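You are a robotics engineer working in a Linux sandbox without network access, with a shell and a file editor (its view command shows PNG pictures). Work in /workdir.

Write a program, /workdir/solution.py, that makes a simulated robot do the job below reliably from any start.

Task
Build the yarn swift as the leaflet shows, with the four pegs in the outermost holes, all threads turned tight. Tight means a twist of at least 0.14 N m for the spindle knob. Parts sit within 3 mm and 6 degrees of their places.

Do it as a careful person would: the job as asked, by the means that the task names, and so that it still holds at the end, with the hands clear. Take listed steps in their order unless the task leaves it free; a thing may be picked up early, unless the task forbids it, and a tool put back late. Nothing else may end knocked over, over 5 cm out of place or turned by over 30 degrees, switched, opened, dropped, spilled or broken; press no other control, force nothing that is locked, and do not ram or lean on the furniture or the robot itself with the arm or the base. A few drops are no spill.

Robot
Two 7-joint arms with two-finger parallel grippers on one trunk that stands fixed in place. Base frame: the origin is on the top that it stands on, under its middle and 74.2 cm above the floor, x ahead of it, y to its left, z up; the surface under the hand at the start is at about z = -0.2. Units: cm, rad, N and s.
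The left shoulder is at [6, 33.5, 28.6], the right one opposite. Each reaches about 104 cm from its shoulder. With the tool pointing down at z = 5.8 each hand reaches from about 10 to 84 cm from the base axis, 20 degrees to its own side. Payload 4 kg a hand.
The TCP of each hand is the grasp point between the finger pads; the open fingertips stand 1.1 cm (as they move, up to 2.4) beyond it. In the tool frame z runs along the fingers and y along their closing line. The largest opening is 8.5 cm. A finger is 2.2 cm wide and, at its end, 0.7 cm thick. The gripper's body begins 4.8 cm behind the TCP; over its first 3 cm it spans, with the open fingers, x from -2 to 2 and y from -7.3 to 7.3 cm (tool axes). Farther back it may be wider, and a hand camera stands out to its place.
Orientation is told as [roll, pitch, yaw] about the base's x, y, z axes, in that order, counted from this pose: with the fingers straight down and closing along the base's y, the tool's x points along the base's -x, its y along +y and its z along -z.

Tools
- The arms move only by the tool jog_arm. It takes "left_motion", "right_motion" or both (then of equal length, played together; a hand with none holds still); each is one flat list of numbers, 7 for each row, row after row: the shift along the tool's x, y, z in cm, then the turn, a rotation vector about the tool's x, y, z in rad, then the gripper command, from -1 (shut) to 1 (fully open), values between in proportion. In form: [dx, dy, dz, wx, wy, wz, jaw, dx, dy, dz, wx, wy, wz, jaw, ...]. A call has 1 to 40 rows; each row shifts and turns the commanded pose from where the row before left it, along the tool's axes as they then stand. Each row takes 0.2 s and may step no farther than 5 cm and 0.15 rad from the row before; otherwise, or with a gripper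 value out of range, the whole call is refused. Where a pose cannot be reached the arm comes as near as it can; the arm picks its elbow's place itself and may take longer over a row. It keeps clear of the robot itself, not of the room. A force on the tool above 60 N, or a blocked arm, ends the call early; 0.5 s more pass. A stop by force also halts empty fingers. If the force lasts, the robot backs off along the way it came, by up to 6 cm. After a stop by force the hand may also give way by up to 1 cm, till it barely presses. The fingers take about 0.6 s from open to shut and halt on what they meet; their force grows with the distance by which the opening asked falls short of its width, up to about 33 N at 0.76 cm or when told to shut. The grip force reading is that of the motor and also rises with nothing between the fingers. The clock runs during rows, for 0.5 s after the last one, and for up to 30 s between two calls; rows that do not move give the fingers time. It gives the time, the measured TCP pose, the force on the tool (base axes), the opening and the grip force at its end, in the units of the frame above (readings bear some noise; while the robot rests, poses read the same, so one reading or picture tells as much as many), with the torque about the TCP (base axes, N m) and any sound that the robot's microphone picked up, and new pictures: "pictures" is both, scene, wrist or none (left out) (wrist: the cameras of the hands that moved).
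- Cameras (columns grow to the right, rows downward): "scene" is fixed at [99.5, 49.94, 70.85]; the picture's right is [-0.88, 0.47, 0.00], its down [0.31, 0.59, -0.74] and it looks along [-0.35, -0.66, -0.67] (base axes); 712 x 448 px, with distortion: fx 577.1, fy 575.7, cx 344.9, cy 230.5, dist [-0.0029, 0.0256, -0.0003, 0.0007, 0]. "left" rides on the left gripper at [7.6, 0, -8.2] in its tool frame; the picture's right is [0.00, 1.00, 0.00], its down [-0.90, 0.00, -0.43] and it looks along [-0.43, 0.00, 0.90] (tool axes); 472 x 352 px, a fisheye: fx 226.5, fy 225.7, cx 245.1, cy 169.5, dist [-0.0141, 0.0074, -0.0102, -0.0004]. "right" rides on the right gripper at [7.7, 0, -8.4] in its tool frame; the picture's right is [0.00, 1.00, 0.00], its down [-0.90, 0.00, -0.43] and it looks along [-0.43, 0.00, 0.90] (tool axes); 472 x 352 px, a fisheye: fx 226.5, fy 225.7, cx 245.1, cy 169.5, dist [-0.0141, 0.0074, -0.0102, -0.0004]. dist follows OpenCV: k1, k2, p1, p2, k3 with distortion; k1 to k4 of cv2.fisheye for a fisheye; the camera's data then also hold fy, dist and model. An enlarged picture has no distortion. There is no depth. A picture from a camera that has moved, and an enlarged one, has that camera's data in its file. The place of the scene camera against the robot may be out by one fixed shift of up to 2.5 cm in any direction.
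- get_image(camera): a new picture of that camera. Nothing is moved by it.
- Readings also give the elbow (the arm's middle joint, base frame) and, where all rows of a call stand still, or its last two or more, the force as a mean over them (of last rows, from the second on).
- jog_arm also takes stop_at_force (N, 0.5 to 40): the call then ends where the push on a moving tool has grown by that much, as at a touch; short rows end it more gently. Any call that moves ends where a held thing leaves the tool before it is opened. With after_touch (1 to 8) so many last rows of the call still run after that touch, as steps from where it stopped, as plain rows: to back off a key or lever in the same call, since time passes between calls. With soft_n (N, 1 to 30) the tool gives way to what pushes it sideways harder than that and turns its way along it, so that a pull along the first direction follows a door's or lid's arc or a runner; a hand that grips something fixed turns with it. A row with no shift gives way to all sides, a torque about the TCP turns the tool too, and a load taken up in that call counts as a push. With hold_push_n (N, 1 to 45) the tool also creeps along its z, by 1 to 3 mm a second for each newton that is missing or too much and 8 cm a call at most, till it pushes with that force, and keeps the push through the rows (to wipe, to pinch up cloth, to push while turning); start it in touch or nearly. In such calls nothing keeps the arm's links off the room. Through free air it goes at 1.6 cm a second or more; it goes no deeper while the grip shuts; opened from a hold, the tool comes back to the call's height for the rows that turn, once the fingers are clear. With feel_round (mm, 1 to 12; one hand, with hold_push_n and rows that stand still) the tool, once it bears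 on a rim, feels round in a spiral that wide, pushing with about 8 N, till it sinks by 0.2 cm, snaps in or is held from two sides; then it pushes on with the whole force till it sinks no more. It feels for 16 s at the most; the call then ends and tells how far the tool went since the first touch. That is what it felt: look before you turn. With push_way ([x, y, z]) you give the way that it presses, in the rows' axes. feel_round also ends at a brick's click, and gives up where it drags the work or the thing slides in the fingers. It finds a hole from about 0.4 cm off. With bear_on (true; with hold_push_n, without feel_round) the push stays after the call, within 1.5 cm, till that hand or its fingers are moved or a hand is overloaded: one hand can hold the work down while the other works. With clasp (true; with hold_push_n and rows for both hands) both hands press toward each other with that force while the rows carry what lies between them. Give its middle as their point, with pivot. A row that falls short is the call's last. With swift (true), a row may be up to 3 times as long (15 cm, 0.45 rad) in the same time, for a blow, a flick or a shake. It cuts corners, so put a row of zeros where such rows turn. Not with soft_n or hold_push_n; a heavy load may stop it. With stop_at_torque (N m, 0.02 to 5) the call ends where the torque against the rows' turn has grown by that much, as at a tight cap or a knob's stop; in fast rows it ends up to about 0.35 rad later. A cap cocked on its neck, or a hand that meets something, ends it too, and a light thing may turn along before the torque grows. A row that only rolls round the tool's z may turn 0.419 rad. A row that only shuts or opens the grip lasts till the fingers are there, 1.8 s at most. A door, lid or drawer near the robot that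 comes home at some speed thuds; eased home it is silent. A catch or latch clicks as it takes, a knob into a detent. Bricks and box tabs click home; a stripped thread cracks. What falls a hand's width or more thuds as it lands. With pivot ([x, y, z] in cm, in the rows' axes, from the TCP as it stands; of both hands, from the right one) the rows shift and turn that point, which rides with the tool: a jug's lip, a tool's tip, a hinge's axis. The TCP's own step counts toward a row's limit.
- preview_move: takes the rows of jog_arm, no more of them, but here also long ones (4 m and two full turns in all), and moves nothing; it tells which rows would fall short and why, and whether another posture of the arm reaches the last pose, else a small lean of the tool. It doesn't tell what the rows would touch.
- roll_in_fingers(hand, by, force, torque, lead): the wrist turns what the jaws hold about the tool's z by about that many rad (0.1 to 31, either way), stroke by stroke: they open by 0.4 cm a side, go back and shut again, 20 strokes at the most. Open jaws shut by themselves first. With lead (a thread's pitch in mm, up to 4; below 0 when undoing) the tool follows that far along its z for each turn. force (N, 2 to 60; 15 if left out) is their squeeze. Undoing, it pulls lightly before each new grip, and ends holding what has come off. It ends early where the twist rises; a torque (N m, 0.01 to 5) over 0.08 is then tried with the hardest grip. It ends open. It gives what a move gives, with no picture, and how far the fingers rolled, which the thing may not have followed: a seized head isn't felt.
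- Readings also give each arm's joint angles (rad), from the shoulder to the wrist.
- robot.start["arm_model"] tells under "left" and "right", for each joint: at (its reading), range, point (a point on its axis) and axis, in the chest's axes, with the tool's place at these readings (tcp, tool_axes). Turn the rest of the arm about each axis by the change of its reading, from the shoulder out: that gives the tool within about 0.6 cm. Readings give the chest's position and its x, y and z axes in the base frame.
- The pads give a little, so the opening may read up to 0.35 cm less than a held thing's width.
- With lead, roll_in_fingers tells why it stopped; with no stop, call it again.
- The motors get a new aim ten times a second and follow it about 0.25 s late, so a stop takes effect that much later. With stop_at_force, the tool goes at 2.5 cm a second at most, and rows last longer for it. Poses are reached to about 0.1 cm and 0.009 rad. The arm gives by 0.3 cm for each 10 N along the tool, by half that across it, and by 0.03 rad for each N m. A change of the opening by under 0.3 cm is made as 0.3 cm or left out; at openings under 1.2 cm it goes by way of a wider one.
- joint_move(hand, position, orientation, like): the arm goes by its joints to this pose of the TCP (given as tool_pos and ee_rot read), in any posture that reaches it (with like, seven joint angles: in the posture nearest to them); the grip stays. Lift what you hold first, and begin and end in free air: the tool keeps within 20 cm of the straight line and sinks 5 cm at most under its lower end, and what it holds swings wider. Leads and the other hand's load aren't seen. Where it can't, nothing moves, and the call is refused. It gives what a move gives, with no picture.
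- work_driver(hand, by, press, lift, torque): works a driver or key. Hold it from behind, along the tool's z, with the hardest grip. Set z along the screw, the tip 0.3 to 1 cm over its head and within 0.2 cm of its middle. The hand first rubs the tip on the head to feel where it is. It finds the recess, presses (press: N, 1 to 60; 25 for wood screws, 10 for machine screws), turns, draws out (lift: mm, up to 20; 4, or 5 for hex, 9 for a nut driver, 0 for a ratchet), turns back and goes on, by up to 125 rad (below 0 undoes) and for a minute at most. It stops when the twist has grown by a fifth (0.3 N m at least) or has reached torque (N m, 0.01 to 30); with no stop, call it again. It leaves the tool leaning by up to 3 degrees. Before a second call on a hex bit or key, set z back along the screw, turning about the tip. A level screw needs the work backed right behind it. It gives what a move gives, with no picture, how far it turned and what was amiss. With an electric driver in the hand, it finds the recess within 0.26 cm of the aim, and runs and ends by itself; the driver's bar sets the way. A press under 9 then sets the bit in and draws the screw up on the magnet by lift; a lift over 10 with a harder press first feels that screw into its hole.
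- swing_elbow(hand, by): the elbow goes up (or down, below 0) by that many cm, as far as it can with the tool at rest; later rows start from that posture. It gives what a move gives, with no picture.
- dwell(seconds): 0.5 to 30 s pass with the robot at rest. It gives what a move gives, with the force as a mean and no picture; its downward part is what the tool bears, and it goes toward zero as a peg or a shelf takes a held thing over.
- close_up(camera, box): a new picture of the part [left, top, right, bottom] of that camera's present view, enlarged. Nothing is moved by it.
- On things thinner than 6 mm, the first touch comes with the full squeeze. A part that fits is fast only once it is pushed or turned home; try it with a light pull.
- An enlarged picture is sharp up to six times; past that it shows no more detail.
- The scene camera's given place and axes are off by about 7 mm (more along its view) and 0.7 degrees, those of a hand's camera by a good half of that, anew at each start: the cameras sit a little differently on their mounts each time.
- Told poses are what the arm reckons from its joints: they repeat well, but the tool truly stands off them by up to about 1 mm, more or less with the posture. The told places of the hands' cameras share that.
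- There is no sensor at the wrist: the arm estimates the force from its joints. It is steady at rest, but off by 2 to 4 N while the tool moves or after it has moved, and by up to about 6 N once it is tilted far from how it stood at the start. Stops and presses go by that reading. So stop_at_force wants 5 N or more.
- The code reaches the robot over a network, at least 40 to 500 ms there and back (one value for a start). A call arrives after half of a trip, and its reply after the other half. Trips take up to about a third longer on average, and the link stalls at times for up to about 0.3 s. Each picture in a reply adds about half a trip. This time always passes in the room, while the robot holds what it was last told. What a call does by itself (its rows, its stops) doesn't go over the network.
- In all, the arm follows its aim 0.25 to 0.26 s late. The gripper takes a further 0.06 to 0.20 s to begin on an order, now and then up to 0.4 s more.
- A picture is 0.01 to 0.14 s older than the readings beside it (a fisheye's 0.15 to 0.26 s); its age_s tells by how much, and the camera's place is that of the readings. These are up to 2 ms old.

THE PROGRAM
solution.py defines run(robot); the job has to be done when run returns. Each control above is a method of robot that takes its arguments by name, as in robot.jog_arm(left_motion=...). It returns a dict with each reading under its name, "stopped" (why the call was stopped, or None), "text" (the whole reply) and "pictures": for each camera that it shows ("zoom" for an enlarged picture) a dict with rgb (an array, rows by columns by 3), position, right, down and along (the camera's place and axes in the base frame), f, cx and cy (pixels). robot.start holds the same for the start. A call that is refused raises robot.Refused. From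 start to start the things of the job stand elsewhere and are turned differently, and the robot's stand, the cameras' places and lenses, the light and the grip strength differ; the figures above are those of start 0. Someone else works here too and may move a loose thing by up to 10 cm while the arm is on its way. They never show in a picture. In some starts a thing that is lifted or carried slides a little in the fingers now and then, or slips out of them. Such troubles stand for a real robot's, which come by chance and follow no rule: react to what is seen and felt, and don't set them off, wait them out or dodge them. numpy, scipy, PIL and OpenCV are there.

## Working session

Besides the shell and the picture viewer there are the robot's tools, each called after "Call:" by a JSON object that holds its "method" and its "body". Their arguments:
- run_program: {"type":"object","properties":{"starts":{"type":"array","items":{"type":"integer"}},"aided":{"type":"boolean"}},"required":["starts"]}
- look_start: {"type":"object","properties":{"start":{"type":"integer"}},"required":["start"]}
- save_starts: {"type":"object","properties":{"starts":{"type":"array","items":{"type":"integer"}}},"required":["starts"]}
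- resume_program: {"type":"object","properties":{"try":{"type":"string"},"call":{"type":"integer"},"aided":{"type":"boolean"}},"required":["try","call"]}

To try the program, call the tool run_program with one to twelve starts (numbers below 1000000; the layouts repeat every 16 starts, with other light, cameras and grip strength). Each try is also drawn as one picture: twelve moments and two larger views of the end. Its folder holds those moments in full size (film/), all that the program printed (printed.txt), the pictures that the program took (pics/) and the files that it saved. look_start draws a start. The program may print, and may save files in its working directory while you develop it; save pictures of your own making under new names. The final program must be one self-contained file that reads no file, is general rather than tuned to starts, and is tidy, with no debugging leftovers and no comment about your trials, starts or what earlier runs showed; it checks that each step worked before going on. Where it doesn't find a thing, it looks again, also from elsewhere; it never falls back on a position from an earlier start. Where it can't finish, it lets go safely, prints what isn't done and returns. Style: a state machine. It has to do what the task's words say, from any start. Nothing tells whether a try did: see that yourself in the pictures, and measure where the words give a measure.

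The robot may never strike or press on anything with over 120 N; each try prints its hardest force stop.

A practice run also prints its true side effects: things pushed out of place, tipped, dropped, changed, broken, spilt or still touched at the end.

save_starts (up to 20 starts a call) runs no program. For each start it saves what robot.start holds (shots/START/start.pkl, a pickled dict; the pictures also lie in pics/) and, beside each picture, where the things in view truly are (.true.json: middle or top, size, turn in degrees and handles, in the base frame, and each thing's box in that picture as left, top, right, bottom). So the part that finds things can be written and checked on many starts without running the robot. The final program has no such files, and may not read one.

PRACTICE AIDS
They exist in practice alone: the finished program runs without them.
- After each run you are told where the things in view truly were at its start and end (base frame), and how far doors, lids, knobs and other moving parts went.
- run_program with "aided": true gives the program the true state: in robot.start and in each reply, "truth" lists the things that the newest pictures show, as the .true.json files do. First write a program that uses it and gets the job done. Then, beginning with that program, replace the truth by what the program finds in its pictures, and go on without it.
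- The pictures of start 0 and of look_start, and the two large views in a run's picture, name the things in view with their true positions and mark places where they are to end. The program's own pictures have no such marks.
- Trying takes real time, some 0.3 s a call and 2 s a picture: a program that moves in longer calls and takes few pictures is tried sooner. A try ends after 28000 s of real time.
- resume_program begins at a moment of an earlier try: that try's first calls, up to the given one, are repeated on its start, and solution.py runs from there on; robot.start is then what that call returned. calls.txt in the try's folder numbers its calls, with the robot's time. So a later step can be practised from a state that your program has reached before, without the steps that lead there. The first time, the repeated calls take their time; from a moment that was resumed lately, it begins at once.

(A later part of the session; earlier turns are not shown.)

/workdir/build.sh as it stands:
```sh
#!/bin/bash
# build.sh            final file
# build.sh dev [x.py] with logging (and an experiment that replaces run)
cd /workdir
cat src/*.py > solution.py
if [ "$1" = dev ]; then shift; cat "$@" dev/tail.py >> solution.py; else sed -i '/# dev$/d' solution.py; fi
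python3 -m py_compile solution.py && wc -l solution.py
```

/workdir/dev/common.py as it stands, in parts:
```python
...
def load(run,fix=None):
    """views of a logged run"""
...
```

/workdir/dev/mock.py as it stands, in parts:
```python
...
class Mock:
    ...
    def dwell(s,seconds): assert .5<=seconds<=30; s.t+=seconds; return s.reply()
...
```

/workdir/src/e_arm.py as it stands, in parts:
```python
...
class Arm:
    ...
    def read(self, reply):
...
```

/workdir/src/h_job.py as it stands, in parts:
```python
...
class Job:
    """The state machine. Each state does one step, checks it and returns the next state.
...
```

```bash
cd /workdir && cat src/g_crew.py; cat dev/resume.py dev/x2.py dev/res.sh dev/tail.py
```

```text
# ---------------------------------------------------------------- moving and looking about

SURE = 0.3
CALIBRATION_VIEWS = ((-1.9, 0.4, 28, 12), (-1.0, -0.15, 23, 18), (0.0, 0.35, 23, 18),
                     (1.0, -0.15, 23, 18), (1.9, 0.4, 28, 26))


class Crew:
    """Both arms at the bench. One works while the other waits aside."""

    def __init__(self, robot):
        self.arms = Arm(robot, "left"), Arm(robot, "right")
        self.active, self.bench = self.arms[1], None

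    def survey(self):
        """Find the board and calibrate the cameras on it. Returns the views taken."""
        views = [arm.first_view for arm in self.arms]
        for arm in self.arms:
            arm.untangle()
            arm.go(shifted(arm.aim, max(0, 28 - arm.aim[2, 3]) * Z), tool_pose((50, 26 * arm.sign, 33), 0, 0.15))
            views.append(arm.look())
        board, _ = find_board(views, 0.5, 0.4)
        heights = []
        for number, arm in enumerate(self.arms):
            other = self.arms[1 - number]
            other.go(shifted(other.aim, max(0, 28 - other.aim[2, 3]) * Z), other.rest_pose())
            taken, along = [], X * np.sign(board.pose[1, 0]) * arm.sign
            for twist, lean, distance, offset in CALIBRATION_VIEWS:
                tool = arm.viewpoint(apply(board.pose, offset * along), distance, twist * arm.sign, lean)
                arm.go(shifted(tool, max(0, 16 - tool[2, 3]) * Z))
                taken.append(arm.look())
            arm.fix, height = calibrate(taken, board)
            for view in views[number:4:2]:
                view.pose = view.told @ arm.fix
            views += taken
            heights.append(height)
        self.bench = Bench(*find_board(views, np.mean(heights), 0.0))
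        return views

    def travel(self, arm, goal):
        """Take a hand and its load to a pose, over whatever is in the way."""
        if arm is not self.active:
            self.travel(self.active, self.active.rest_pose())
            self.active = arm
        relief, hull = self.bench.relief(), arm.hull()
        step, margin = (2.0, 1.2) if arm.load else (3.0, 2.0)
        path = [arm.aim] + arm.route(arm.aim, [goal], step)
        straight = np.array([tool[2, 3] for tool in path])
        needed = straight + [relief.lift(apply(tool, hull), margin, 0.8 * margin) for tool in path]
        needed = np.maximum(needed, straight.min() if arm.load else straight)
        needed[[0, -1]] = np.maximum(needed, straight)[[0, -1]]
        apart = np.abs(np.subtract.outer(*[np.arange(len(path))] * 2))
        rises = np.max(needed - step * np.maximum(apart - 1, 0), axis=1) - straight
        path = [shifted(tool, rise * Z) for tool, rise in zip(path, rises)]
        if not arm.load and arm.opening < WIDE_OPEN:
            arm.go(path.pop(0))
            arm.opening = WIDE_OPEN
        arm.cruise([*path, goal])

    def vantage(self, point, distance):
        """The arm and pose that suit a look at a point from above. A hand with a load does its own looking."""
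        relief, options = self.bench.relief(), []
        hulls = {arm: arm.hull() for arm in ([self.active] if self.active.load else self.arms)}
        for arm, twist, lean in product(hulls, np.linspace(-2, 2, 9), (0.1, 0.35, 0.6)):
            tool = arm.viewpoint(point, distance, twist, lean)
            ends = [tool @ pose(side * Y) for side in (-5, 5)]
            rise = max(0, *[relief.lift(apply(end, hulls[arm]), 2.0, 1.6) for end in ends])
            tool = shifted(tool, rise * Z)
            slant = norm(unit((tool @ arm.mount)[:3, 3] - point)[:2])
            effort = 0.15 * abs(twist - arm.roll) + 0.6 * (arm is not self.active)
            strain = max(arm.strain(shifted(end, rise * Z)) for end in ends)
            options.append((min(strain, 99) + 5 * slant ** 2 + rise / 5 + effort, arm, tool))
        return min(options, key=lambda option: option[0])[1:]

    def overlook(self, point):
        arm, tool = self.vantage(point, 27)
        self.travel(arm, tool)
        return arm.look()

    def close_ups(self, body):
        """Two enlarged pictures of a body from above."""
        arm, tool = self.vantage(body.middle, 17 + 0.45 * body.shape.half.max())
        views = []
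        for side in (-5, 5):
            self.travel(arm, tool @ pose(side * Y))
            views.append(arm.close_up(body.skin, 2.0))
        return views

    def lookouts(self):
        board = self.bench.board
        return [apply(board.pose, board.shape.half * (x, y * np.sign(board.pose[0, 1]), 0))
                for y in (0.6, -0.4) for x in (-0.7, -0.25, 0.2, 0.65)]

    def candidates(self, name, views):
        """Where the views seem to show a part, anywhere on or near the board."""
        bench, kind = self.bench, kind_of(name)
        found = sightings(kind, bench.kit[kind], views, bench.ground(name, bench.board.place, 52, 28), bench.around(name))
        return [guess for guess in found[:3] if guess.support > 0.75 * SURE]

    def inspect(self, name, guess):
        """Measure a part in close-ups of where it is thought to be. Returns whether it is there."""
        kind, reach, others = kind_of(name), guess.shape.half.max() + 5, self.bench.around(name)
        for _ in range(2):
            views = self.close_ups(guess)
            found = [measure(kind, guess, views, others, (0.5,))]
            if name in PEGS and found[0].support < SURE:
                found = [likeliest(measure(kind, body, views, others, (0.5,)) for body in leanings(guess))]
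            found += sightings(kind, guess.shape, views, self.bench.ground(name, guess.middle, reach, reach), others, 2)[:2]
            if name == "knob":
                found = [right_way_round(body, views, guess) for body in found]
            if isinstance(guess.shape, Bar):
                found = [right_side_up(body, views, others) for body in found]
            body = likeliest(measure(kind, body, views, others, (0.3, 0.15)) for body in found)
            note("inspect", name, guess.middle, round(guess.support, 2), "->", body.middle, round(tilt(body.pose), 2), round(body.support, 2))  # dev
            in_full_view, guess = norm((body.middle - guess.middle)[:2]) < 1.8, body
            if in_full_view or body.support < 0.6 * SURE:
                break
        if body.support > SURE:
            self.bench.parts[name] = self.bench.settled(body)
        return body.support > SURE

    def locate(self, name, views=()):
        """Find a part: where it was last or the views show it, then afresh. Returns whether it did."""
        lookouts, tried = self.lookouts(), []
        for guess in self.candidates(name, views)[:1] if views else [self.bench.parts[name]]:
            if self.inspect(name, guess):
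                return True
            lookouts = [guess.middle] + sorted(lookouts, key=lambda point: norm(point - guess.middle))
        views = []
        for lookout in lookouts:
            views.append(self.overlook(lookout))
            for guess in self.candidates(name, views):
                if all(norm(guess.middle - place) > 2 for place in tried):
                    if self.inspect(name, guess):
                        return True
                    tried.append(guess.middle)
        return False

    def motion(self, names, views):
        """These parts of the swift as one body, whose pose is how the views show it to have moved."""
        bench = self.bench
        body, others, axis = bench.joined(names), bench.without(*names), pose(bench.axis)
        yaws = np.linspace(-0.72, 0.72, 17) if len(names) > 1 else np.linspace(-1.53, 1.53, 35)
        best = likeliest(fit(body.at(turn_about(axis[:3, 3], yaw * Z)), views, (0.6, 0.6, 0), 0.05 * Z, others, axis)
                         for yaw in yaws)
        best = fit(best, views, (0.2, 0.2, 0), 0.02 * Z, others, best.pose @ axis)
        note("swift", names[0], apply(best.pose, axis[:3, 3]), round(np.degrees(rotvec(best.pose)[2]), 1), round(best.support, 2))  # dev
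        return best

    def locate_swift(self):
        """Measure where the swift stands, and how its feet and its arms are turned."""
        bench = self.bench
        stand = [name for name in bench.fitted if name not in bench.cross]
        for _ in range(3):
            views, seen = self.close_ups(bench.joined(stand + bench.cross[:2])), False
            for names in filter(None, (bench.cross, stand)):
                found = self.motion([name for name in names if name not in PEGS], views)
                if found.support > (0.55 if seen else 0.85) * SURE:
                    bench.displace(names, turn_about(bench.axis, rotvec(found.pose)))
                if found.support > 0.85 * SURE:
                    bench.displace(bench.fitted, pose(apply(found.pose, bench.axis) - bench.axis))
                    seen = True
            if seen:
                return
            topmost = (["base"] + bench.cross[:2])[-1]
            before = bench.parts[topmost]
            if not self.locate(topmost):
                break
            shift, bench.parts[topmost] = bench.parts[topmost].place - before.place, before
            bench.displace(bench.fitted, pose(at_height(shift, 0)))
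        raise Setback("the swift can't be made out")




import pickle
def restored(robot, run, i):
    """the job as it was at call i of a logged run, on a live robot"""
    d = '/workdir/runs/' + run
    start, log = pickle.load(open(d + '/log.pkl', 'rb')); S = pickle.load(open(d + '/snap.pkl', 'rb')); del log
    s = S[max(k for k in S if k <= i)][1]; now = robot.start; robot.start = start; j = Job(robot)
    b = j.bench = j.crew.bench = Bench(Body(kit(s['scale'])['board'], s['board']), s['scale'])
    b.parts = {n: Body(b.kit[kind_of(n)], p) for n, p in s['parts'].items()}; b.fitted = list(s['fitted']); A = {a.side: a for a in j.crew.arms}
    for h in A:
        vars(A[h]).update(s['arms'][h])
        if h + '_tool_pos' in now: A[h].read(now); A[h].aim = A[h].tool
    j.crew.active = A[s['active']]; j.name, j.goal, j.drift = s['name'], s['goal'], s['drift']
    if s['plan']: j.plan = Plan(**dict(s['plan'], arm=A[s['plan']['arm']]))
    if s['load'] is not None: j.arm.load = Body(b.kit[kind_of(j.name)], s['load'])
    return j
def go_on(j, state):
    j.survey = getattr(j, state); j.run()

import pickle
def run(robot):
    start, log = pickle.load(open('/workdir/runs/043_start203/log.pkl', 'rb')); del log
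    now = robot.start; robot.start = start; arm = Arm(robot, 'right'); arm.read(now); arm.aim = arm.tool; arm.opening = 0
    robot.get_image(camera='scene')
    def T():
        r = robot.log[-1][2]; t = r['truth']; t = t['things'] if isinstance(t, dict) else t
        return [next(x for x in t if x['name'] == n) for n in ('swift base', 'spindle knob')]
    z = arm.tool[2, 3]; off = []
    def regrip(tw):
        axis = np.array(T()[1]['centre'], float)
        arm.move(opening=4.8)
        grip = tool_pose(at_height(axis, z), bearing(axis - arm.shoulder) + tw)
        arm.move(shifted(arm.aim, 2.5 * Z), shifted(grip, 2.5 * Z), rest=1); off.append(round(z + 2.5 - arm.tool[2, 3], 2)); arm.aim = arm.tool; arm.go(grip); arm.move(opening=0)
        return axis
    def confirm(axis, by, push):
        arm.screw(axis, by, 0.04, push); t = arm.steady_torque(); arm.move(opening=4.8); return round(t - arm.steady_torque(), 2)
    for k in range(18):
        push = (9, 13, 16)[k % 3]
        axis = regrip(-0.3)
        arm.move(*[turn_about(axis, a * Z) @ arm.aim for a in np.r_[0, 0, 0, 0, 0, np.arange(0, 1.6, 0.1)]], rest=1, hold_push_n=22)
        axis = regrip(1.5); b0, k0 = [x['yaw'] for x in T()]
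        arm.screw(axis, 3.4, 0.135, push, stop_at_torque=0.19); st = (robot.log[-1][2]['stopped'] or '')[11:18]; b1, k1 = [x['yaw'] for x in T()]
        dz = arm.tool[2, 3] - z
        t = confirm(axis, 0.13, push); b2, k2 = [x['yaw'] for x in T()]
        print(push, st, 'base', wrap(b1 - b0, 360), wrap(b2 - b1, 360), 'knob', wrap(k1 - k0 + 90, 360) - 90, wrap(k2 - k1, 360), 'torque', t, round(dz, 2), *off[-2:])
    for push in (20, 26, 32):
        axis = regrip(0.5); b0, k0 = [x['yaw'] for x in T()]
        t = confirm(axis, 0.4, push); b2, k2 = [x['yaw'] for x in T()]
        print('strip', push, t, wrap(b2 - b0, 360), wrap(k2 - k0, 360))
    print({l for e in robot.log for l in e[2]['text'].split('\n') if 'sound' in l.lower() or 'crack' in l.lower()})
#!/bin/bash
# dev/res.sh RUN CALL STATE [extra.py]: build a solution.py that goes on from there
cd /workdir; printf "\ndef run(robot):\n    go_on(restored(robot, '$1', $2), '$3')\n" > dev/x1.py; shift 3; ./build.sh dev dev/resume.py dev/x1.py "$@"


# ---- dev only
import pickle as _pk, time as _tm, traceback as _tb
np.set_printoptions(precision=3, suppress=True, linewidth=200)
class _Logged:
    def __init__(s, robot):
        s._r = robot; s.start = robot.start; s.Refused = robot.Refused; s.log = []; s.tag=''
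    def __getstate__(s): return {}
    def __setstate__(s, d): pass
    def __getattr__(s, name):
        if name.startswith('_'): raise AttributeError(name)
        f = getattr(s._r, name)
        def call(**kw):
            r = f(**kw); s.log.append((name, kw, r, s.tag)); return r
        return call
def snapshot(j):
    b=j.bench; p=j.plan
    return b and dict(name=j.name,board=b.board.pose,scale=b.scale,parts={n:x.pose.copy() for n,x in b.parts.items()},fitted=list(b.fitted),active=j.crew.active.side,
        arms={a.side:{k:getattr(a,k) for k in('fix','aim','tool','gap','opening','roll','joints')} for a in j.crew.arms},
        plan=p and dict(vars(p),arm=p.arm.side),load=j.arm.load and j.arm.load.pose,goal=j.goal,drift=j.drift)
_S = {}
_run = run
def run(robot):
    L = _Logged(robot); t = _tm.time()
    try: _run(L)
    finally:
        _pk.dump(_S, open('snap.pkl', 'wb'))
        _pk.dump((L.start, L.log), open('log.pkl', 'wb'))
        print('real', round(_tm.time() - t), 'cpu', round(_tm.process_time()), 'calls', len(L.log), 'from', round(t) % 10000)
```

```bash
cd /workdir && ls runs | tail -32; ls runs/037_start206 runs/043_start206; sed -n 55,110p runs/037_start206/calls.txt | cut -c1-170; cat runs/037_start206/printed.txt
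```

```text
035_start72
035_start74
036_start105
036_start75
036_start76
036_start77
036_start80
036_start81
036_start87
036_start88
036_start90
036_start93
037_start200
037_start201
037_start202
037_start203
037_start204
037_start205
037_start206
037_start207
037_start208
037_start209
037_start210
037_start211
043_start200
043_start203
043_start204
043_start206
043_start900004
044_start203
045_start203
046_start203
runs/037_start206:
calls.txt
film
film.png
pics
printed.txt
solution.py

runs/043_start206:
calls.txt
film
film.png
log.pkl
notes.txt
pics
printed.txt
snap.pkl
solution.py
55 131.7 s jog_arm
56 132.0 s close_up
57 134.2 s jog_arm
58 134.4 s close_up
59 142.3 s jog_arm
60 142.5 s close_up
61 144.8 s jog_arm
62 144.9 s close_up
63 150.3 s jog_arm
64 150.5 s close_up
65 152.7 s jog_arm
66 152.9 s close_up
67 160.0 s jog_arm
68 160.2 s close_up
69 162.4 s jog_arm
70 162.6 s close_up
71 166.0 s jog_arm
72 167.9 s jog_arm
73 168.1 s get_image
74 169.7 s jog_arm
75 172.4 s jog_arm
76 173.7 s jog_arm
77 175.1 s jog_arm
78 177.1 s jog_arm
79 178.4 s jog_arm
80 179.6 s jog_arm
81 183.1 s jog_arm
82 183.3 s close_up
83 185.6 s jog_arm
84 185.8 s close_up
85 192.2 s jog_arm
86 192.4 s close_up
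87 194.6 s jog_arm
88 194.9 s close_up
89 198.2 s jog_arm
90 198.4 s close_up
91 200.7 s jog_arm
92 200.9 s close_up
93 204.4 s jog_arm
94 206.7 s jog_arm
95 208.8 s jog_arm
96 209.0 s get_image
97 210.3 s jog_arm
98 213.0 s jog_arm
99 214.8 s jog_arm
100 216.1 s jog_arm
101 221.6 s jog_arm
102 221.9 s close_up
103 224.4 s jog_arm
104 224.7 s close_up
105 226.8 s jog_arm
106 228.1 s jog_arm
107 230.8 s jog_arm
108 231.0 s close_up
109 237.3 s jog_arm
110 238.8 s jog_arm
cross foot: stopped in row 7 (right hand): the held thing left the tool; the commanded pose is now the measured one
cross foot: it doesn't sit right
cross foot: it doesn't sit right
cross foot: it doesn't sit right
cross foot: it doesn't sit right
cross foot: it doesn't sit right
cross foot: it doesn't sit right
cross foot: it doesn't sit right
cross foot: it doesn't sit right
cross foot: it doesn't sit right
cross foot: stopped in row 4 (left hand): the held thing left the tool; the commanded pose is now the measured one
cross foot: it doesn't sit right
cross foot: it doesn't sit right
cross foot: it doesn't sit right
Not done: cross foot, bush, dark arm, pale arm, collar, knob, peg 1, peg 2, peg 3, peg 4
```

```bash
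cd /workdir && cat src/d3_find.py src/c_view.py; cat dev/common.py
```

```text
# ---------------------------------------------------------------- finding things

def edge_field(views, points):
    """Edges that the views show on a level grid, as complex numbers at twice their angle."""
    field, total = 0, 1e-3
    for view in views:
        image, valid = view.from_above(points)
        smooth = blur(np.sqrt(image + 12), 0.7)
        slope = cv2.Sobel(smooth, -1, 1, 0) + 1j * cv2.Sobel(smooth, -1, 0, 1)
        doubled = -np.sum(slope ** 2, axis=-1)
        weight = cv2.erode(valid.astype(np.uint8), np.ones((5, 5))) * view.merit(points)
        field, total = field + weight * doubled / (np.abs(doubled) + 12), total + weight
    return field / total


def outline(body):
    """A body's edges as seen from straight above."""
    edges = body.edges(body.middle + (0.1, 0, 300))
    edges = edges[::len(edges) // 500 + 1]
    return edges[body.distance(edges[:, None, :3] + np.outer((0.5, 0.9, 1.5), Z)).min(1) > 0.02]


def match_outlines(bodies, views, ground, count):
    """Shift bodies (one shape, variously turned) over a grid, to where their outlines suit the views best."""
    outlines, pace = [outline(body) for body in bodies], (ground[0, 1] - ground[0, 0])[:2]
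    size = [fft.next_fast_len(n + int(norm(bodies[0].shape.half) / norm(pace))) for n in ground.shape[:2]]
    soften = np.exp(-20 * np.add.outer(fft.fftfreq(size[0]) ** 2, fft.fftfreq(size[1]) ** 2))
    field = edge_field(views, ground + np.median(outlines[0][:, 2]) * Z)
    spectrum = (fft.fft2(field, size) * soften).astype(np.complex64)
    marks = [(np.round(e[:, 1::-1] / norm(pace)).astype(int), (e[:, 3] + 1j * e[:, 4]) ** 2) for e in outlines]
    best, which = np.zeros(field.shape, np.float32), np.zeros(field.shape, int)
    for number, (cells, ways) in enumerate(marks):
        template = np.zeros(size, np.complex64)
        np.add.at(template, tuple(cells.T), ways / len(ways))
        score = fft.ifft2(spectrum * fft.fft2(template).conj()).real[:best.shape[0], :best.shape[1]]
        which[score > best] = number
        best = np.maximum(best, score)
    peaks = np.argwhere((best == cv2.dilate(best, np.ones((9, 9)))) & (best > 0.3 * best.max()))
    field, matches = fft.ifft2(spectrum), []
    for peak in map(tuple, peaks):
        # Stripes match an outline along one direction only, so the weaker direction counts too.
        cells, ways = marks[which[peak]]
        seen = field[tuple(((cells + peak) % size).T)]
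        weight = np.abs(ways) - (ways * np.exp(-1j * np.angle(seen.sum()))).real + 1e-6
        score = (best[peak] + np.average((seen * ways.conj()).real, weights=weight)) / 2
        matches.append((which[peak], pose(ground[peak], bearing(pace) * Z) @ bodies[which[peak]].pose, score))
    return sorted(matches, key=lambda match: -match[2])[:count]


def size_board(frame, scale, views, doubts, height_doubt):
    """Fit the board's pose and size, trusting the last result more each round."""
    for doubt in doubts:
        board = fit(Body(kit(scale)["board"], frame), views, (doubt, doubt, height_doubt),
                    (0, 0, doubt / 40), about=frame, growth=doubt / 40)
        frame, scale = board.pose, scale * board.growth
    return Body(kit(scale)["board"], frame, board.support), scale


def find_board(views, height, height_doubt):
    """The board and the kit's scale."""
    scales, yaws = (0.9, 0.925, 0.95, 0.975, 1.0, 1.025), np.arange(0, np.pi, 0.025)
    bodies = [Body(shape, pose(turn=yaw * Z)) for shape in (kit(s)["board"] for s in scales) for yaw in yaws]
    matches, found = match_outlines(bodies, views, grid(pose((52, 0, height)), 55, 70, 0.5), 4), []
    for (number, frame, score), flip, slide in product(matches, (0, np.pi), (0, 3)):
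        if score > 0.75 * matches[0][2]:
            board, scale = size_board(frame @ pose(turn=flip * Z) @ pose(slide * X), scales[number // len(yaws)],
                                      views, (1.0, 0.6, 0.3 + height_doubt, 0.3), height_doubt)
            found.append((score * board.support, board, scale))
    if not found:
        raise Setback("it is nowhere in sight")
    note([(round(float(a), 2), round(float(b.support), 2)) for a, b, _ in found])  # dev
    return max(found, key=lambda entry: entry[0])[1:]


def best_views(body, views, count=4):
    """The views that show a body best."""
    points = apply(body.pose, body.shape.middle + body.shape.half * BOX_GRID[::4])
    return sorted(views, key=lambda view: -np.mean(view.merit(points) * view.shows(points)[1]))[:count]


def resting(shape, turn):
    """A body, so turned, that rests on z = 0 with its middle over the origin."""
    frame = pose(turn=turn)
    return Body(shape, shifted(frame, -at_height(apply(frame, shape.middle), apply(frame, shape.skin)[:, 2].min())))


def overlaps(body, others):
    return np.mean(distance_to(others, body.core) < -0.25) > 0.1


# Lower and upper bounds of colours, as View.colour_at tells them.
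RED_WOOD = (80, 0.14, 0.0), (215, 0.8, 0.8)
DARK_WOOD = (25, 0.0, -0.05), (160, 0.45, 0.42)
PALE_WOOD = (175, -0.08, 0.05), (270, 0.28, 0.6)
PEG_WOOD = (45, 0.2, 0.08), (180, 0.8, 0.9)
NYLON = (175, -0.16, -0.12), (270, 0.16, 0.3)
BRASS = (70, -0.1, 0.48), (270, 0.35, 1.3)
GLEAM = (200, -0.12, -0.05), (270, 0.14, 0.5)
COLOURS = {"base": [RED_WOOD], "cross foot": [RED_WOOD], "dark arm": [DARK_WOOD], "bush": [DARK_WOOD],
           "pale arm": [PALE_WOOD], "collar": [NYLON], "knob": [BRASS, GLEAM], "peg": [PEG_WOOD]}


def colour_match(kind, body, views, others=()):
    """From 0.4 to 1, by how well what can be seen of the body has the colour of its kind."""
    matches, (lows, highs) = [], np.swapaxes(COLOURS[kind], 0, 1)
    for view in views:
        shown = view.shows(body.core)[1] & unhidden(body.core, view, others)
        if shown.any():
            colour = view.colour_at(body.core[shown])
            nearest = np.clip(colour, lows + np.minimum(view.cast, 0), highs + np.maximum(view.cast, 0))
            matches.append(np.exp(-norm((colour - nearest) / (35, 0.08, 0.08)).min() ** 2))
    return 0.4 + 0.6 * np.mean(matches or 0)


def measure(kind, body, views, others, doubts):
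    """Fit a part, trusting the last result more each round.

    It has less support if its colour is wrong, if it has no room, or if it is mostly hidden.
    """
    half = body.shape.half
    turn = np.array([0.6, 0.6, 0 if isinstance(body.shape, Turned) else 0.8]) / np.sqrt(half @ half - half ** 2)
    for doubt in doubts:
        body = fit(body, views, doubt, doubt * turn, others)
    in_sight = max(np.mean(unhidden(body.core, view, others)) for view in views)
    body.support *= colour_match(kind, body, views, others) * (0.5 if overlaps(body, others) else 1) * min(1, in_sight / 0.6)
    return body


def likeliest(bodies):
    return max(bodies, key=lambda body: body.support)


def leanings(peg):
    """A peg as it is, and as it may lean when half out of its hole."""
    turns = [pose(0.5 * Z, 0.25 * way) for way in compass(np.arange(8) * np.pi / 4)]
    return [peg] + [peg.at(peg.pose @ turn) for turn in turns]


def right_way_round(knob, views, expected):
    """A knob as it is or turned end for end: by its dark bore where an end shows, else as expected."""
    twin, vote = knob.turned(np.pi * knob.pose[:3, 0]), 0.5 * knob.pose[:3, 2] @ expected.pose[:3, 2]
    for view, (body, sign) in product(views, ((knob, 1), (twin, -1))):
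        pixels, shown = view.shows(apply(body.pose, np.array([ring(0, radius)[:, :3] for radius in (0.35, 0.9)])))
        if shown.all() and unit(body.place - view.pose[:3, 3]) @ body.pose[:3, 2] > 0.3:
            bore, face = np.percentile(view.sample(pixels).sum(-1), 25, axis=1)
            note("bore", sign, round(bore / face, 2))  # dev
            vote += sign if bore < 0.8 * face else -sign
    return knob if vote > 0 else twin


def right_side_up(bar, views, others):
    """A bar as it is or turned over, by whether the ends of its notch show as lines across its upper face."""
    shape, up, contrasts = bar.shape, np.round(bar.pose[2, 2]), []
    for view, end in product(views, (-shape.mouth, shape.mouth)):
        points = grid(bar.pose @ pose((1 + up) * shape.middle + end * X), 1.0, 1.2, 0.1)
        image, valid = view.from_above(points)
        if up and valid.all() and unhidden(np.vstack(points[::4, ::4]), view, others).all():
            shade = np.log(image.mean(-1) + 10)
            contrasts.append(np.ptp(np.median(2 * shade[:, 3:-3] - shade[:, :-6] - shade[:, 6:], axis=0)))
    note("notch", np.round(contrasts, 2))  # dev
    if contrasts and (np.percentile(contrasts, 30) > 0.3) != (up == shape.notch):
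        return bar.turned(np.pi * bar.pose[:3, 0])
    return bar


def rolls_of(kind):
    """The turns about its x at which a part may come to rest."""
    return {"base": (0,), "peg": (np.pi / 2, 0, 1.3, 1.85), "bush": (0, 0.5, np.pi / 2), "collar": (0, 0.45),
            "knob": (0, 0.5, np.pi / 2, np.pi)}.get(kind, (0, 0.33, np.pi / 2))


def sightings(kind, shape, views, ground, others, count=4):
    """Where a part may lie on a grid of points, the likeliest first."""
    found, long = [], shape.half.max()
    for roll in rolls_of(kind):
        level = abs(np.sin(roll)) < 0.1
        yaws = [0] if level and isinstance(shape, Turned) else np.arange(0, (2 - level) * np.pi, 0.45 / long)
        rolled = resting(shape, roll * X)
        bodies = [rolled.at(pose(turn=yaw * Z) @ rolled.pose) for yaw in yaws]
        guesses = [Body(shape, frame, score) for _, frame, score in match_outlines(bodies, views, ground, 15 * count)]
        guesses = [guess for guess in guesses if not overlaps(guess, others)]
        guesses.sort(key=lambda guess: -guess.support * colour_match(kind, guess, best_views(guess, views, 2)))
        # A lying part has much the same outline when turned by right angles.
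        twins = [guess.turned(k * np.pi / 2 * Z) for guess in guesses[:2 * (roll == np.pi / 2)] for k in (1, 2, 3)]
        found += [measure(kind, guess, best_views(guess, views), others, (0.6, 0.3)) for guess in guesses[:count] + twins]
    return sorted(found, key=lambda body: -body.support)


# ---------------------------------------------------------------- pictures

class View:
    """A hand camera's picture. `fix` corrects the told pose of the camera, `cast` is its colour cast."""

    def __init__(self, picture, fix, tool, gap, load=None, cast=0.0):
        self.picture, self.rgb = picture, picture["rgb"].astype(np.float32)
        axes = np.column_stack([picture[k] for k in ("right", "down", "along")])
        self.told = pose(picture["position"], Rotation.from_matrix(axes).as_matrix())
        self.pose = self.told @ fix
        self.focal = np.array([picture["f"], picture.get("fy", picture["f"])])
        self.centre = np.array([picture["cx"], picture["cy"]]) - 0.5
        self.fisheye = picture["dist"] if picture.get("model") == "fisheye" else None
        self.tool, self.gap, self.load, self.cast = tool, gap, load, cast

    def project(self, points):
        """Pixels of points, and which of them lie within the picture."""
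        local = apply(inverse(self.pose), np.asarray(points, float))
        off_axis = norm(local[..., :2]) + 1e-9
        angle = np.arctan2(off_axis, local[..., 2])
        if self.fisheye is None:
            radius = np.tan(np.minimum(angle, 1.4))
        else:
            a = np.minimum(angle, 1.3)
            radius = a * (1 + a * a * np.polyval(self.fisheye[::-1], a * a))
        pixels = self.centre + self.focal * local[..., :2] * (radius / off_axis)[..., None]
        size = np.array(self.rgb.shape[1::-1])
        return pixels, (angle < 1.02) & np.all((pixels > 2) & (pixels < size - 3), axis=-1)

    def sample(self, pixels, image=None):
        return cv2.remap(self.rgb if image is None else image, pixels.astype(np.float32), None,
                         cv2.INTER_LINEAR, borderMode=cv2.BORDER_REPLICATE)

    def colour_at(self, points):
        """Brightness, and the log ratios of red to green and of green to blue."""
        levels = np.median(self.sample(self.project(points[None])[0])[0], axis=0) + 8
        return np.r_[levels.mean(), -np.diff(np.log(levels))]

    @cached_property
    def open_area(self):
        """1 where the picture shows something other than the hand and its load."""
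        mask = np.ones(self.rgb.shape[:2], np.uint8)
        hand = [middle + half * BOX_GRID for middle, half in hand_boxes(self.gap)[:9]]
        for points in hand + ([self.load.skin] if self.load else []):
            pixels, _ = self.project(apply(self.tool, points))
            cv2.fillConvexPoly(mask, cv2.convexHull(pixels.round().astype(np.int32)), 0)
        return mask

    @cached_property
    def slopes(self):
        """The colours' gradients along columns and rows, in units of what grain and texture give."""
        smooth = blur(np.sqrt(self.rgb + 12), 1.3 if self.fisheye is None else 0.6)
        slopes = [cv2.Scharr(smooth, -1, *order) for order in ((1, 0), (0, 1))]
        size = np.hypot(norm(slopes[0]), norm(slopes[1]))
        grain = 2 * np.percentile(size[20:200, 100:-100], 35) + 0.5
        return [slope * self.open_area[..., None] / np.float32(grain) for slope in slopes]

    def shows(self, points):
        """Pixels of points, and which are neither outside the picture nor behind the hand."""
        pixels, inside = self.project(points)
        index = np.where(inside[..., None], pixels, 0).astype(int)
        return pixels, inside & (self.open_area[index[..., 1], index[..., 0]] > 0)

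    def merit(self, points):
        """Greater where the points are seen from near and from straight above."""
        sight = self.pose[:3, 3] - points
        return 30 * np.maximum(sight[..., 2], 0) ** 3 / norm(sight) ** 4

    def in_hand(self):
        """The same picture in the frame of the tool that took it, with the hand not masked out."""
        view = View(self.picture, np.eye(4), np.eye(4), self.gap)
        view.pose, view.open_area = inverse(self.tool) @ self.pose, np.ones_like(self.open_area)
        return view

    def from_above(self, points):
        """The picture redrawn on a grid of points, and where that is valid."""
        pixels, valid = self.shows(points)
        return self.sample(pixels), valid


def grid(frame, half_x, half_y, step):
    """Points on the x-y plane of a frame: rows along y, columns along x."""
    x, y = np.meshgrid(np.arange(-half_x, half_x, step), np.arange(-half_y, half_y, step))
    return apply(frame, np.dstack([x, y, np.zeros_like(x)]))


def blur(image, sigma):
    return cv2.GaussianBlur(np.asarray(image, np.float32), (0, 0), sigma)


def vertex(before, here, after):
    """Where a parabola through three samples peaks, counted from the middle one."""
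    return np.clip(0.5 * (after - before) / np.maximum(2 * here - before - after, 1e-9), -1, 1)


import glob,pickle,sys,time,json
import numpy as np
sys.path.insert(0,'/workdir')
np.set_printoptions(precision=3,suppress=True,linewidth=170)
for f in sorted(glob.glob('/workdir/src/*.py')):
    exec(compile(open(f).read(),f,'exec'),globals())
from mont import mont
from tr import truth
from PIL import Image
def rpose(r,h): return pose(r[h+'_tool_pos'],Rotation.from_euler('xyz',r[h+'_ee_rot']).as_matrix()@np.diag([-1.,1,-1]))
def u8(x): return np.clip(x,0,255).astype(np.uint8)
def things(t): return t['things'] if isinstance(t,dict) else t
def load(run,fix=None):
    """views of a logged run"""
    start,log=pickle.load(open(glob.glob(f'/workdir/runs/{run}')[0]+'/log.pkl','rb'))
    out=[];last=start;tr=start.get('truth')
    for i,(name,kw,r,tag) in enumerate([('start',{},start,'start')]+log):
        if 'left_tool_pos' in r: last=r
        tr=r.get('truth',tr)
        for k,p in r.get('pictures',{}).items():
            h=kw['camera'] if k=='zoom' else k
            if h=='scene': continue
            v=View(p,fix[h] if fix else np.eye(4),rpose(last,h),last[h+'_finger_gap']); v.side=h; v.tag=tag; v.truth=tr and things(tr); v.call=i
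            out.append(v)
    return out
def tboard(T):
    b=[t for t in T if 'project' in t['name']][0]; z=[t for t in T if t['name']=='swift base'][0]['foot_top_z'][0]
    return pose(at_height(b['centre'],z),Z*np.radians(b['yaw'])),b['size'][0]/82
def draw(v,bodies,others=(),k=1,crop=None):
    im=cv2.resize(u8(v.rgb),None,fx=k,fy=k,interpolation=cv2.INTER_CUBIC); allp=[]
    for b in bodies:
        p,_=edges_in_sight(b,v,[o for o in list(others)+list(bodies) if o is not b])
        for q in v.project(p)[0]:
            q=((q+.5)*k-.5).round().astype(int); allp.append(q); im[max(q[1]-1,0):q[1]+1,max(q[0]-1,0):q[0]+1]=(0,255,0)
    if crop and allp:
        c=np.clip(np.mean(allp,0).astype(int),crop//2,np.array(im.shape[1::-1])-crop//2); im=im[c[1]-crop//2:c[1]+crop//2,c[0]-crop//2:c[0]+crop//2]
    return im
NAMES={'swift base':'base','cross foot':'cross foot','spacer bush':'bush','dark swift arm':'dark arm','pale swift arm':'pale arm','nylon collar':'collar','spindle knob':'knob','yarn peg':'peg'}
def tbody(t,K):
    sh=K[NAMES[t['name']]]; return Body(sh,pose(np.array(t['centre'])-sh.middle*(4.6 if 'base' in t['name'] else 1),Z*np.radians(t['yaw'])))
def calibrated(run,st):
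    V=load(run); B,s=tboard(truth(st)); K=kit(s); fix={}
    for h in('left','right'): fix[h],z=calibrate([v for v in V if v.side==h and v.tag=='survey'],Body(K['board'],B))
    return load(run,fix),B,s
def note(*w): print(*w)
def surveyed(run):
    fix,B,s=pickle.load(open('/workdir/dev/cal.pkl','rb'))[run]
    return load(run,fix),B,s
def mosaic(V,frame,hx,hy,step=.1):
    pts=grid(frame,hx,hy,step); acc=0;w=1e-9
    for v in V:
        im,ok=v.from_above(pts); k=(ok*v.merit(pts)**6)[...,None]; acc=acc+k*im; w=w+k
    return u8(acc/w)[::-1]
def ran(run):
    fix,B,s=pickle.load(open(glob.glob(f'/workdir/runs/{run}')[0]+'/cal.pkl','rb'))
    return load(run,fix),B,s
def calls(run,a=0,b=None):
    start,log=pickle.load(open(glob.glob(f'/workdir/runs/{run}')[0]+'/log.pkl','rb'))
    for i,(n,kw,r,tag) in list(enumerate(log,1))[a:b]:
        if 'time_s' not in r or n in('close_up','get_image'): continue
        h=kw.get('hand') or ('left' if 'left_motion' in kw else 'right' if 'right_motion' in kw else h)
        print(i,n[:4],h[0],len(kw.get(h+'_motion',[]))//7,r['time_s'],r[h+'_tool_pos'],r[h+'_finger_gap'],r[h+'_force'],np.round(r[h+'_joint angles'],1),(r['stopped'] or '')[:50],tag if isinstance(tag,str) else '')
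def rlog(run): return pickle.load(open(glob.glob(f'/workdir/runs/{run}')[0]+'/log.pkl','rb'))[1]
def tdict(r): return {NAMES[t['name']]:t for t in things(r.get('truth') or []) if t['name'] in NAMES}
sys.path.insert(0,'/workdir/dev')
from snap import Replay
@lru_cache(1)
def _log(run): d='/workdir/runs/'+run; return pickle.load(open(d+'/log.pkl','rb')),pickle.load(open(d+'/snap.pkl','rb'))
def steps(run,word): return [i for i,(t,_) in _log(run)[1].items() if t.startswith(word)]
def job_at(run,i):
    """the job as it was before the step that began at call i, and that step's views"""
    (start,log),S=_log(run); tag,s=S[i]; j=Job(Replay(start,log,i)); b=j.bench=j.crew.bench=Bench(Body(kit(s['scale'])['board'],s['board']),s['scale'])
    b.parts={n:Body(b.kit[kind_of(n)],p) for n,p in s['parts'].items()}; b.fitted=list(s['fitted']); A={a.side:a for a in j.crew.arms}
    for h in A: vars(A[h]).update(s['arms'][h])
    j.crew.active=A[s['active']]; j.name,j.goal,j.drift=s['name'],s['goal'],s.get('drift',pose())
    if s['plan']: j.plan=Plan(**dict(s['plan'],arm=A[s['plan']['arm']]))
    if s['load'] is not None: j.arm.load=Body(b.kit[kind_of(j.name)],s['load']); b.parts.pop(j.name,None)
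    V=[]; end=min([k for k in S if k>i]+[len(log)]); last=start
    for k,(n,kw,r,_) in enumerate(log[:end]):
        if 'left_tool_pos' in r: last=r
        if k>=i and n in('close_up','get_image'):
            h=kw['camera']; v=View(list(r['pictures'].values())[0],A[h].fix,rpose(last,h),last[h+'_finger_gap'],A[h].load,A[h].cast); v.truth=things(r.get('truth') or []); v.side=h; V.append(v)
    return j,V
def sheet(ims,cols,size=None,f='/workdir/v/a.png'):
    ims=[cv2.resize(i,(size,size),interpolation=cv2.INTER_AREA) for i in ims] if size else list(ims); ims+=[ims[0]*0]*(-len(ims)%cols)
    Image.fromarray(np.vstack([np.hstack(ims[i:i+cols]) for i in range(0,len(ims),cols)])).save(f)
def changes(run,a=0,b=None,tol=.5):
    last={}
    for i,(n,kw,r,tag) in list(enumerate(rlog(run),1))[:b]:
        out=[]
        for t in things(r.get('truth') or []):
            k=t['name']; 
            if 'peg' in k: continue
            v=np.r_[t['centre'],t['yaw']/10,t['tilt']/10] if 'yaw' in t else np.array(t['centre'])
            if k not in last or norm(v-last[k])>tol:
                if k in last: out.append(f"{k} {t['centre']} y{t.get('yaw')} t{t.get('tilt')}")
                last[k]=v
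        if out and i>=a: print(i,tag,r.get('time_s'),*out)
def marked(x,v,oth,half=330,k=2):
    im=cv2.resize(u8(v.rgb),None,fx=k,fy=k,interpolation=cv2.INTER_CUBIC); e=edge_evidence(x,v,oth,.15)
    if e is None: return im[:2*half,:2*half]
    p,ac,pc,off,st=e; m=(st*np.exp(-.5*off**2/(.017**2+(.6/pc[:,None])**2))).max(1); P=(v.project(p)[0]+.5)*k-.5
    for q,w in zip(P,m): cv2.circle(im,tuple(q.round().astype(int)),2,(int(255*(1-w)),int(255*w),255*int(w<.3)),-1)
    c=np.clip(P.mean(0).astype(int),half,np.array(im.shape[1::-1])-half); return im[c[1]-half:c[1]+half,c[0]-half:c[0]+half]
```

```bash
cd /workdir && cat > dev/x3.py <<'EOF'

import pickle
def run(robot):
    start, log = pickle.load(open('/workdir/runs/043_start206/log.pkl', 'rb')); del log
    now = robot.start; robot.start = start; j = Job(robot)
    now = robot.dwell(seconds=0.5)
    for arm in j.crew.arms:
        arm.read(now); arm.aim = arm.tool
    j.run()
EOF
./build.sh dev dev/x3.py; sed -n 1,140p src/b_shapes.py
```

```text
2081 solution.py
# ---------------------------------------------------------------- shapes

BOX_GRID = np.array(list(product(np.linspace(-1, 1, 5), repeat=3)))


def line(a, b, spacing=0.3):
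    """An edge as rows of point and direction."""
    a, b = np.array([a, b], float)
    count = int(norm(b - a) / spacing) + 1
    points = a + np.outer((np.arange(count) + 0.5) / count, b - a)
    return np.c_[points, np.tile(unit(b - a), (count, 1))]


def ring(centre, radius, count=36):
    angles = np.arange(count) * 2 * np.pi / count
    return np.c_[centre + radius * compass(angles), compass(angles + np.pi / 2)]


def rectangle(left, right, half_width, z, spacing=0.3):
    corners = [(left, -half_width, z), (right, -half_width, z),
               (right, half_width, z), (left, half_width, z)]
    return np.vstack([line(corners[i - 1], corners[i], spacing) for i in range(4)])


def box_distance(points, middle, half):
    out = np.abs(points - middle) - half
    inside = np.maximum(np.maximum(out[..., 0], out[..., 1]), out[..., 2])
    return norm(np.maximum(out, 0)) + np.minimum(inside, 0)


def box_skin(middle, half, spacing=1.0):
    """Points all over the faces of a box."""
    points = np.array(list(product(*[np.linspace(-1, 1, int(2 * h / spacing) + 2) for h in half])))
    return middle + half * points[np.abs(points).max(1) == 1]


class Shape:
    """A solid within a box (`middle`, `half`), with points all over its `skin`.

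    It tells its edges as seen from an eye, and its distance from points (below 0 inside).
    `flutes` is how far its true edges stray from those.
    """

    flutes = 0.0

    @cached_property
    def core(self):
        """Points well inside."""
        points = self.middle + 0.7 * self.half * BOX_GRID
        return points[self.distance(points) < 0]


class Turned(Shape):
    """A solid of revolution about z. Its profile is a closed loop of (radius, height)."""

    def __init__(self, scale, *profile, flutes=0.0):
        self.profile, self.flutes = scale * np.array(profile, float), flutes
        self.radius, self.top = self.profile.max(0)
        self.bottom = self.profile[:, 1].min()
        self.middle = Z * (self.top + self.bottom) / 2
        self.half = np.array([self.radius, self.radius, (self.top - self.bottom) / 2])
        slopes = np.array([bearing(b - a) for a, b in self.walls()])
        sharp = wrap(slopes - np.roll(slopes, 1)) > 0.4
        self.rings = np.vstack([ring(z * Z, r) for r, z in self.profile[sharp] if r > 0])
        self.skin = np.vstack([ring(z * Z, r, 8)[:, :3] for a, b in self.walls()
                               for r, z in np.linspace(a, b, int(norm(b - a)) + 2)])

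    def walls(self):
        return zip(self.profile, np.roll(self.profile, -1, axis=0))

    def edges(self, eye):
        found = [self.rings]
        for (r0, z0), (r1, z1) in self.walls():
            if z1 - z0 < 0.25:
                continue
            cosine = (r0 + (r1 - r0) * (eye[2] - z0) / (z1 - z0)) / (norm(eye[:2]) + 1e-9)
            if abs(cosine) < 0.95:
                for out in compass(bearing(eye) + np.arccos(cosine) * np.array([-1, 1])):
                    found.append(line(r0 * out + z0 * Z, r1 * out + z1 * Z, 0.12))
        return np.vstack(found)

    def distance(self, points):
        at = np.c_[norm(points[:, :2]) + 1e-6, points[:, 2]]
        nearest, inside = np.full(len(at), np.inf), np.zeros(len(at), bool)
        for a, b in self.walls():
            if a[0] > 0 or b[0] > 0:
                share = np.clip((at - a) @ (b - a) / norm(b - a) ** 2, 0, 1)
                nearest = np.minimum(nearest, norm(at - a - np.outer(share, b - a)))
            if a[1] != b[1]:
                crossing = a[0] + (at[:, 1] - a[1]) * (b[0] - a[0]) / (b[1] - a[1])
                inside ^= ((a[1] > at[:, 1]) != (b[1] > at[:, 1])) & (at[:, 0] < crossing)
        return np.where(inside, -nearest, nearest)


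class Bar(Shape):
    """A bar along x, with holes (place, radius) and a half-lap notch above (1) or below (-1)."""

    def __init__(self, scale, length, notch, holes):
        self.half = scale * np.array([length / 2, 1.8, 1.0])
        self.middle, self.bottom, self.top = scale * Z, 0.0, 2.0 * scale
        self.notch, self.holes = notch, scale * np.reshape(holes, (-1, 2))
        self.lap, self.mouth = 1.84 * scale, 2.04 * scale
        self.skin = box_skin(self.middle, self.half)
        self.skin = self.skin[self.distance(self.skin) < 0.01]
        end, side, mid = self.half
        cut_face, whole_face = mid + notch * mid, mid - notch * mid
        found = [rectangle(-end, end, side, whole_face), rectangle(-self.lap, self.lap, side, mid),
                 rectangle(-end, -self.mouth, side, cut_face), rectangle(self.mouth, end, side, cut_face)]
        for place, radius in self.holes:
            for z in (whole_face, cut_face if place else mid):
                found.append(ring(place * X + z * Z, radius))
        self.lines = np.vstack(found)

    def edges(self, eye):
        return self.lines

    def distance(self, points):
        lap = box_distance(points, self.middle * (1 + self.notch), (self.lap, 9, self.half[2]))
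        out = np.maximum(box_distance(points, self.middle, self.half), -lap)
        for place, radius in self.holes:
            out = np.maximum(out, radius - np.hypot(points[:, 0] - place, points[:, 1]))
        return out


class Block(Shape):
    """A plain box whose top face has an outline, and a rim inside that if given."""

    def __init__(self, scale, length, width, bottom, top, rim=0.0):
        self.bottom, self.top = scale * bottom, scale * top
        self.middle = Z * (self.top + self.bottom) / 2
        self.half = scale * np.array([length, width, top - bottom]) / 2
        self.skin = self.middle + self.half * BOX_GRID
        x, y, _ = self.half
        self.lines = np.vstack([rectangle(inset - x, x - inset, y - inset, self.top, x / 60 + 0.2)
                                for inset in {0.0, rim * scale}])

    def edges(self, eye):
        return self.lines

    def distance(self, points):
```

Call:
{"method": "resume_program", "body": {"try": "037_start206", "call": 83, "aided": true}}

```text
start 206: the program ran to its end; ended at 1654 s after 638 calls; force stops 0; side effects: none; picture: runs/047_start206/film.png
truly, at the start (base frame, cm): cross foot middle [68.0, -36.4, 1.6], turned 90.0 degrees; spacer bush middle [63.5, -27.3, 2.0], turned 80.0 degrees; dark swift arm middle [53.4, -31.1, 1.6], turned 90.0 degrees; pale swift arm middle [46.4, -31.1, 1.6], turned 90.0 degrees; nylon collar middle [61.3, -14.1, 1.2], turned -64.0 degrees; yarn peg middle [67.9, 22.7, 6.4], turned 90.0 degrees; yarn peg middle [61.3, 22.7, 6.4], turned 90.0 degrees; yarn peg middle [54.7, 22.8, 6.4], turned 90.0 degrees; yarn peg middle [48.1, 22.8, 6.4], turned 90.0 degrees; spindle knob middle [73.2, -27.7, 1.7], turned 34.0 degrees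; yarn swift leaflet middle [27.7, -31.4, 13.6], turned 93.0 degrees; swift base middle [57.9, 1.8, 5.0], turned 90.0 degrees; yarn swift project board middle [57.8, -12.3, 1.2], turned 90.0 degrees
truly, at the end (base frame, cm): cross foot middle [58.1, 1.9, 1.6], turned -3.0 degrees; spacer bush middle [58.2, 1.9, 3.9], turned 106.0 degrees; dark swift arm middle [58.1, 2.0, 6.2], turned -48.0 degrees; pale swift arm middle [58.1, 2.0, 6.1], turned 42.0 degrees; nylon collar middle [58.1, 2.0, 7.6], turned -112.0 degrees; yarn peg middle [46.7, 14.5, 10.9], turned 118.0 degrees; yarn peg middle [70.7, 13.4, 10.9], turned 58.0 degrees; yarn peg middle [45.6, -9.5, 10.9], turned 12.0 degrees; yarn peg middle [69.6, -10.5, 10.9], turned 19.0 degrees; spindle knob middle [58.1, 1.9, 9.3], turned 30.0 degrees; duster middle [40.5, 43.7, 1.3], its own corners [[46.2, 41.6, 1.0], [45.7, 49.8, -0.2], [32.4, 37.2, -0.2], [37.6, 30.0, 0.0]], 32% lying open; yarn swift leaflet middle [27.7, -31.4, 13.6], turned 93.0 degrees; purple band t-shirt middle [38.9, -71.7, 4.1], its own corners (two of the hem, then the upper outer ends) [[52.0, -71.8, 0.2], [38.2, -74.2, -0.1], [49.3, -59.5, -0.1], [46.8, -78.2, -0.1]], the middle of its top edge [26.1, -68.8, 0.3], 13% lying open
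knob: it can't be gripped where it is
knob: it can't be gripped where it is
knob: it can't be gripped where it is
knob: it can't be gripped where it is
The swift is built.
real 2336 cpu 365 calls 638 from 39
```

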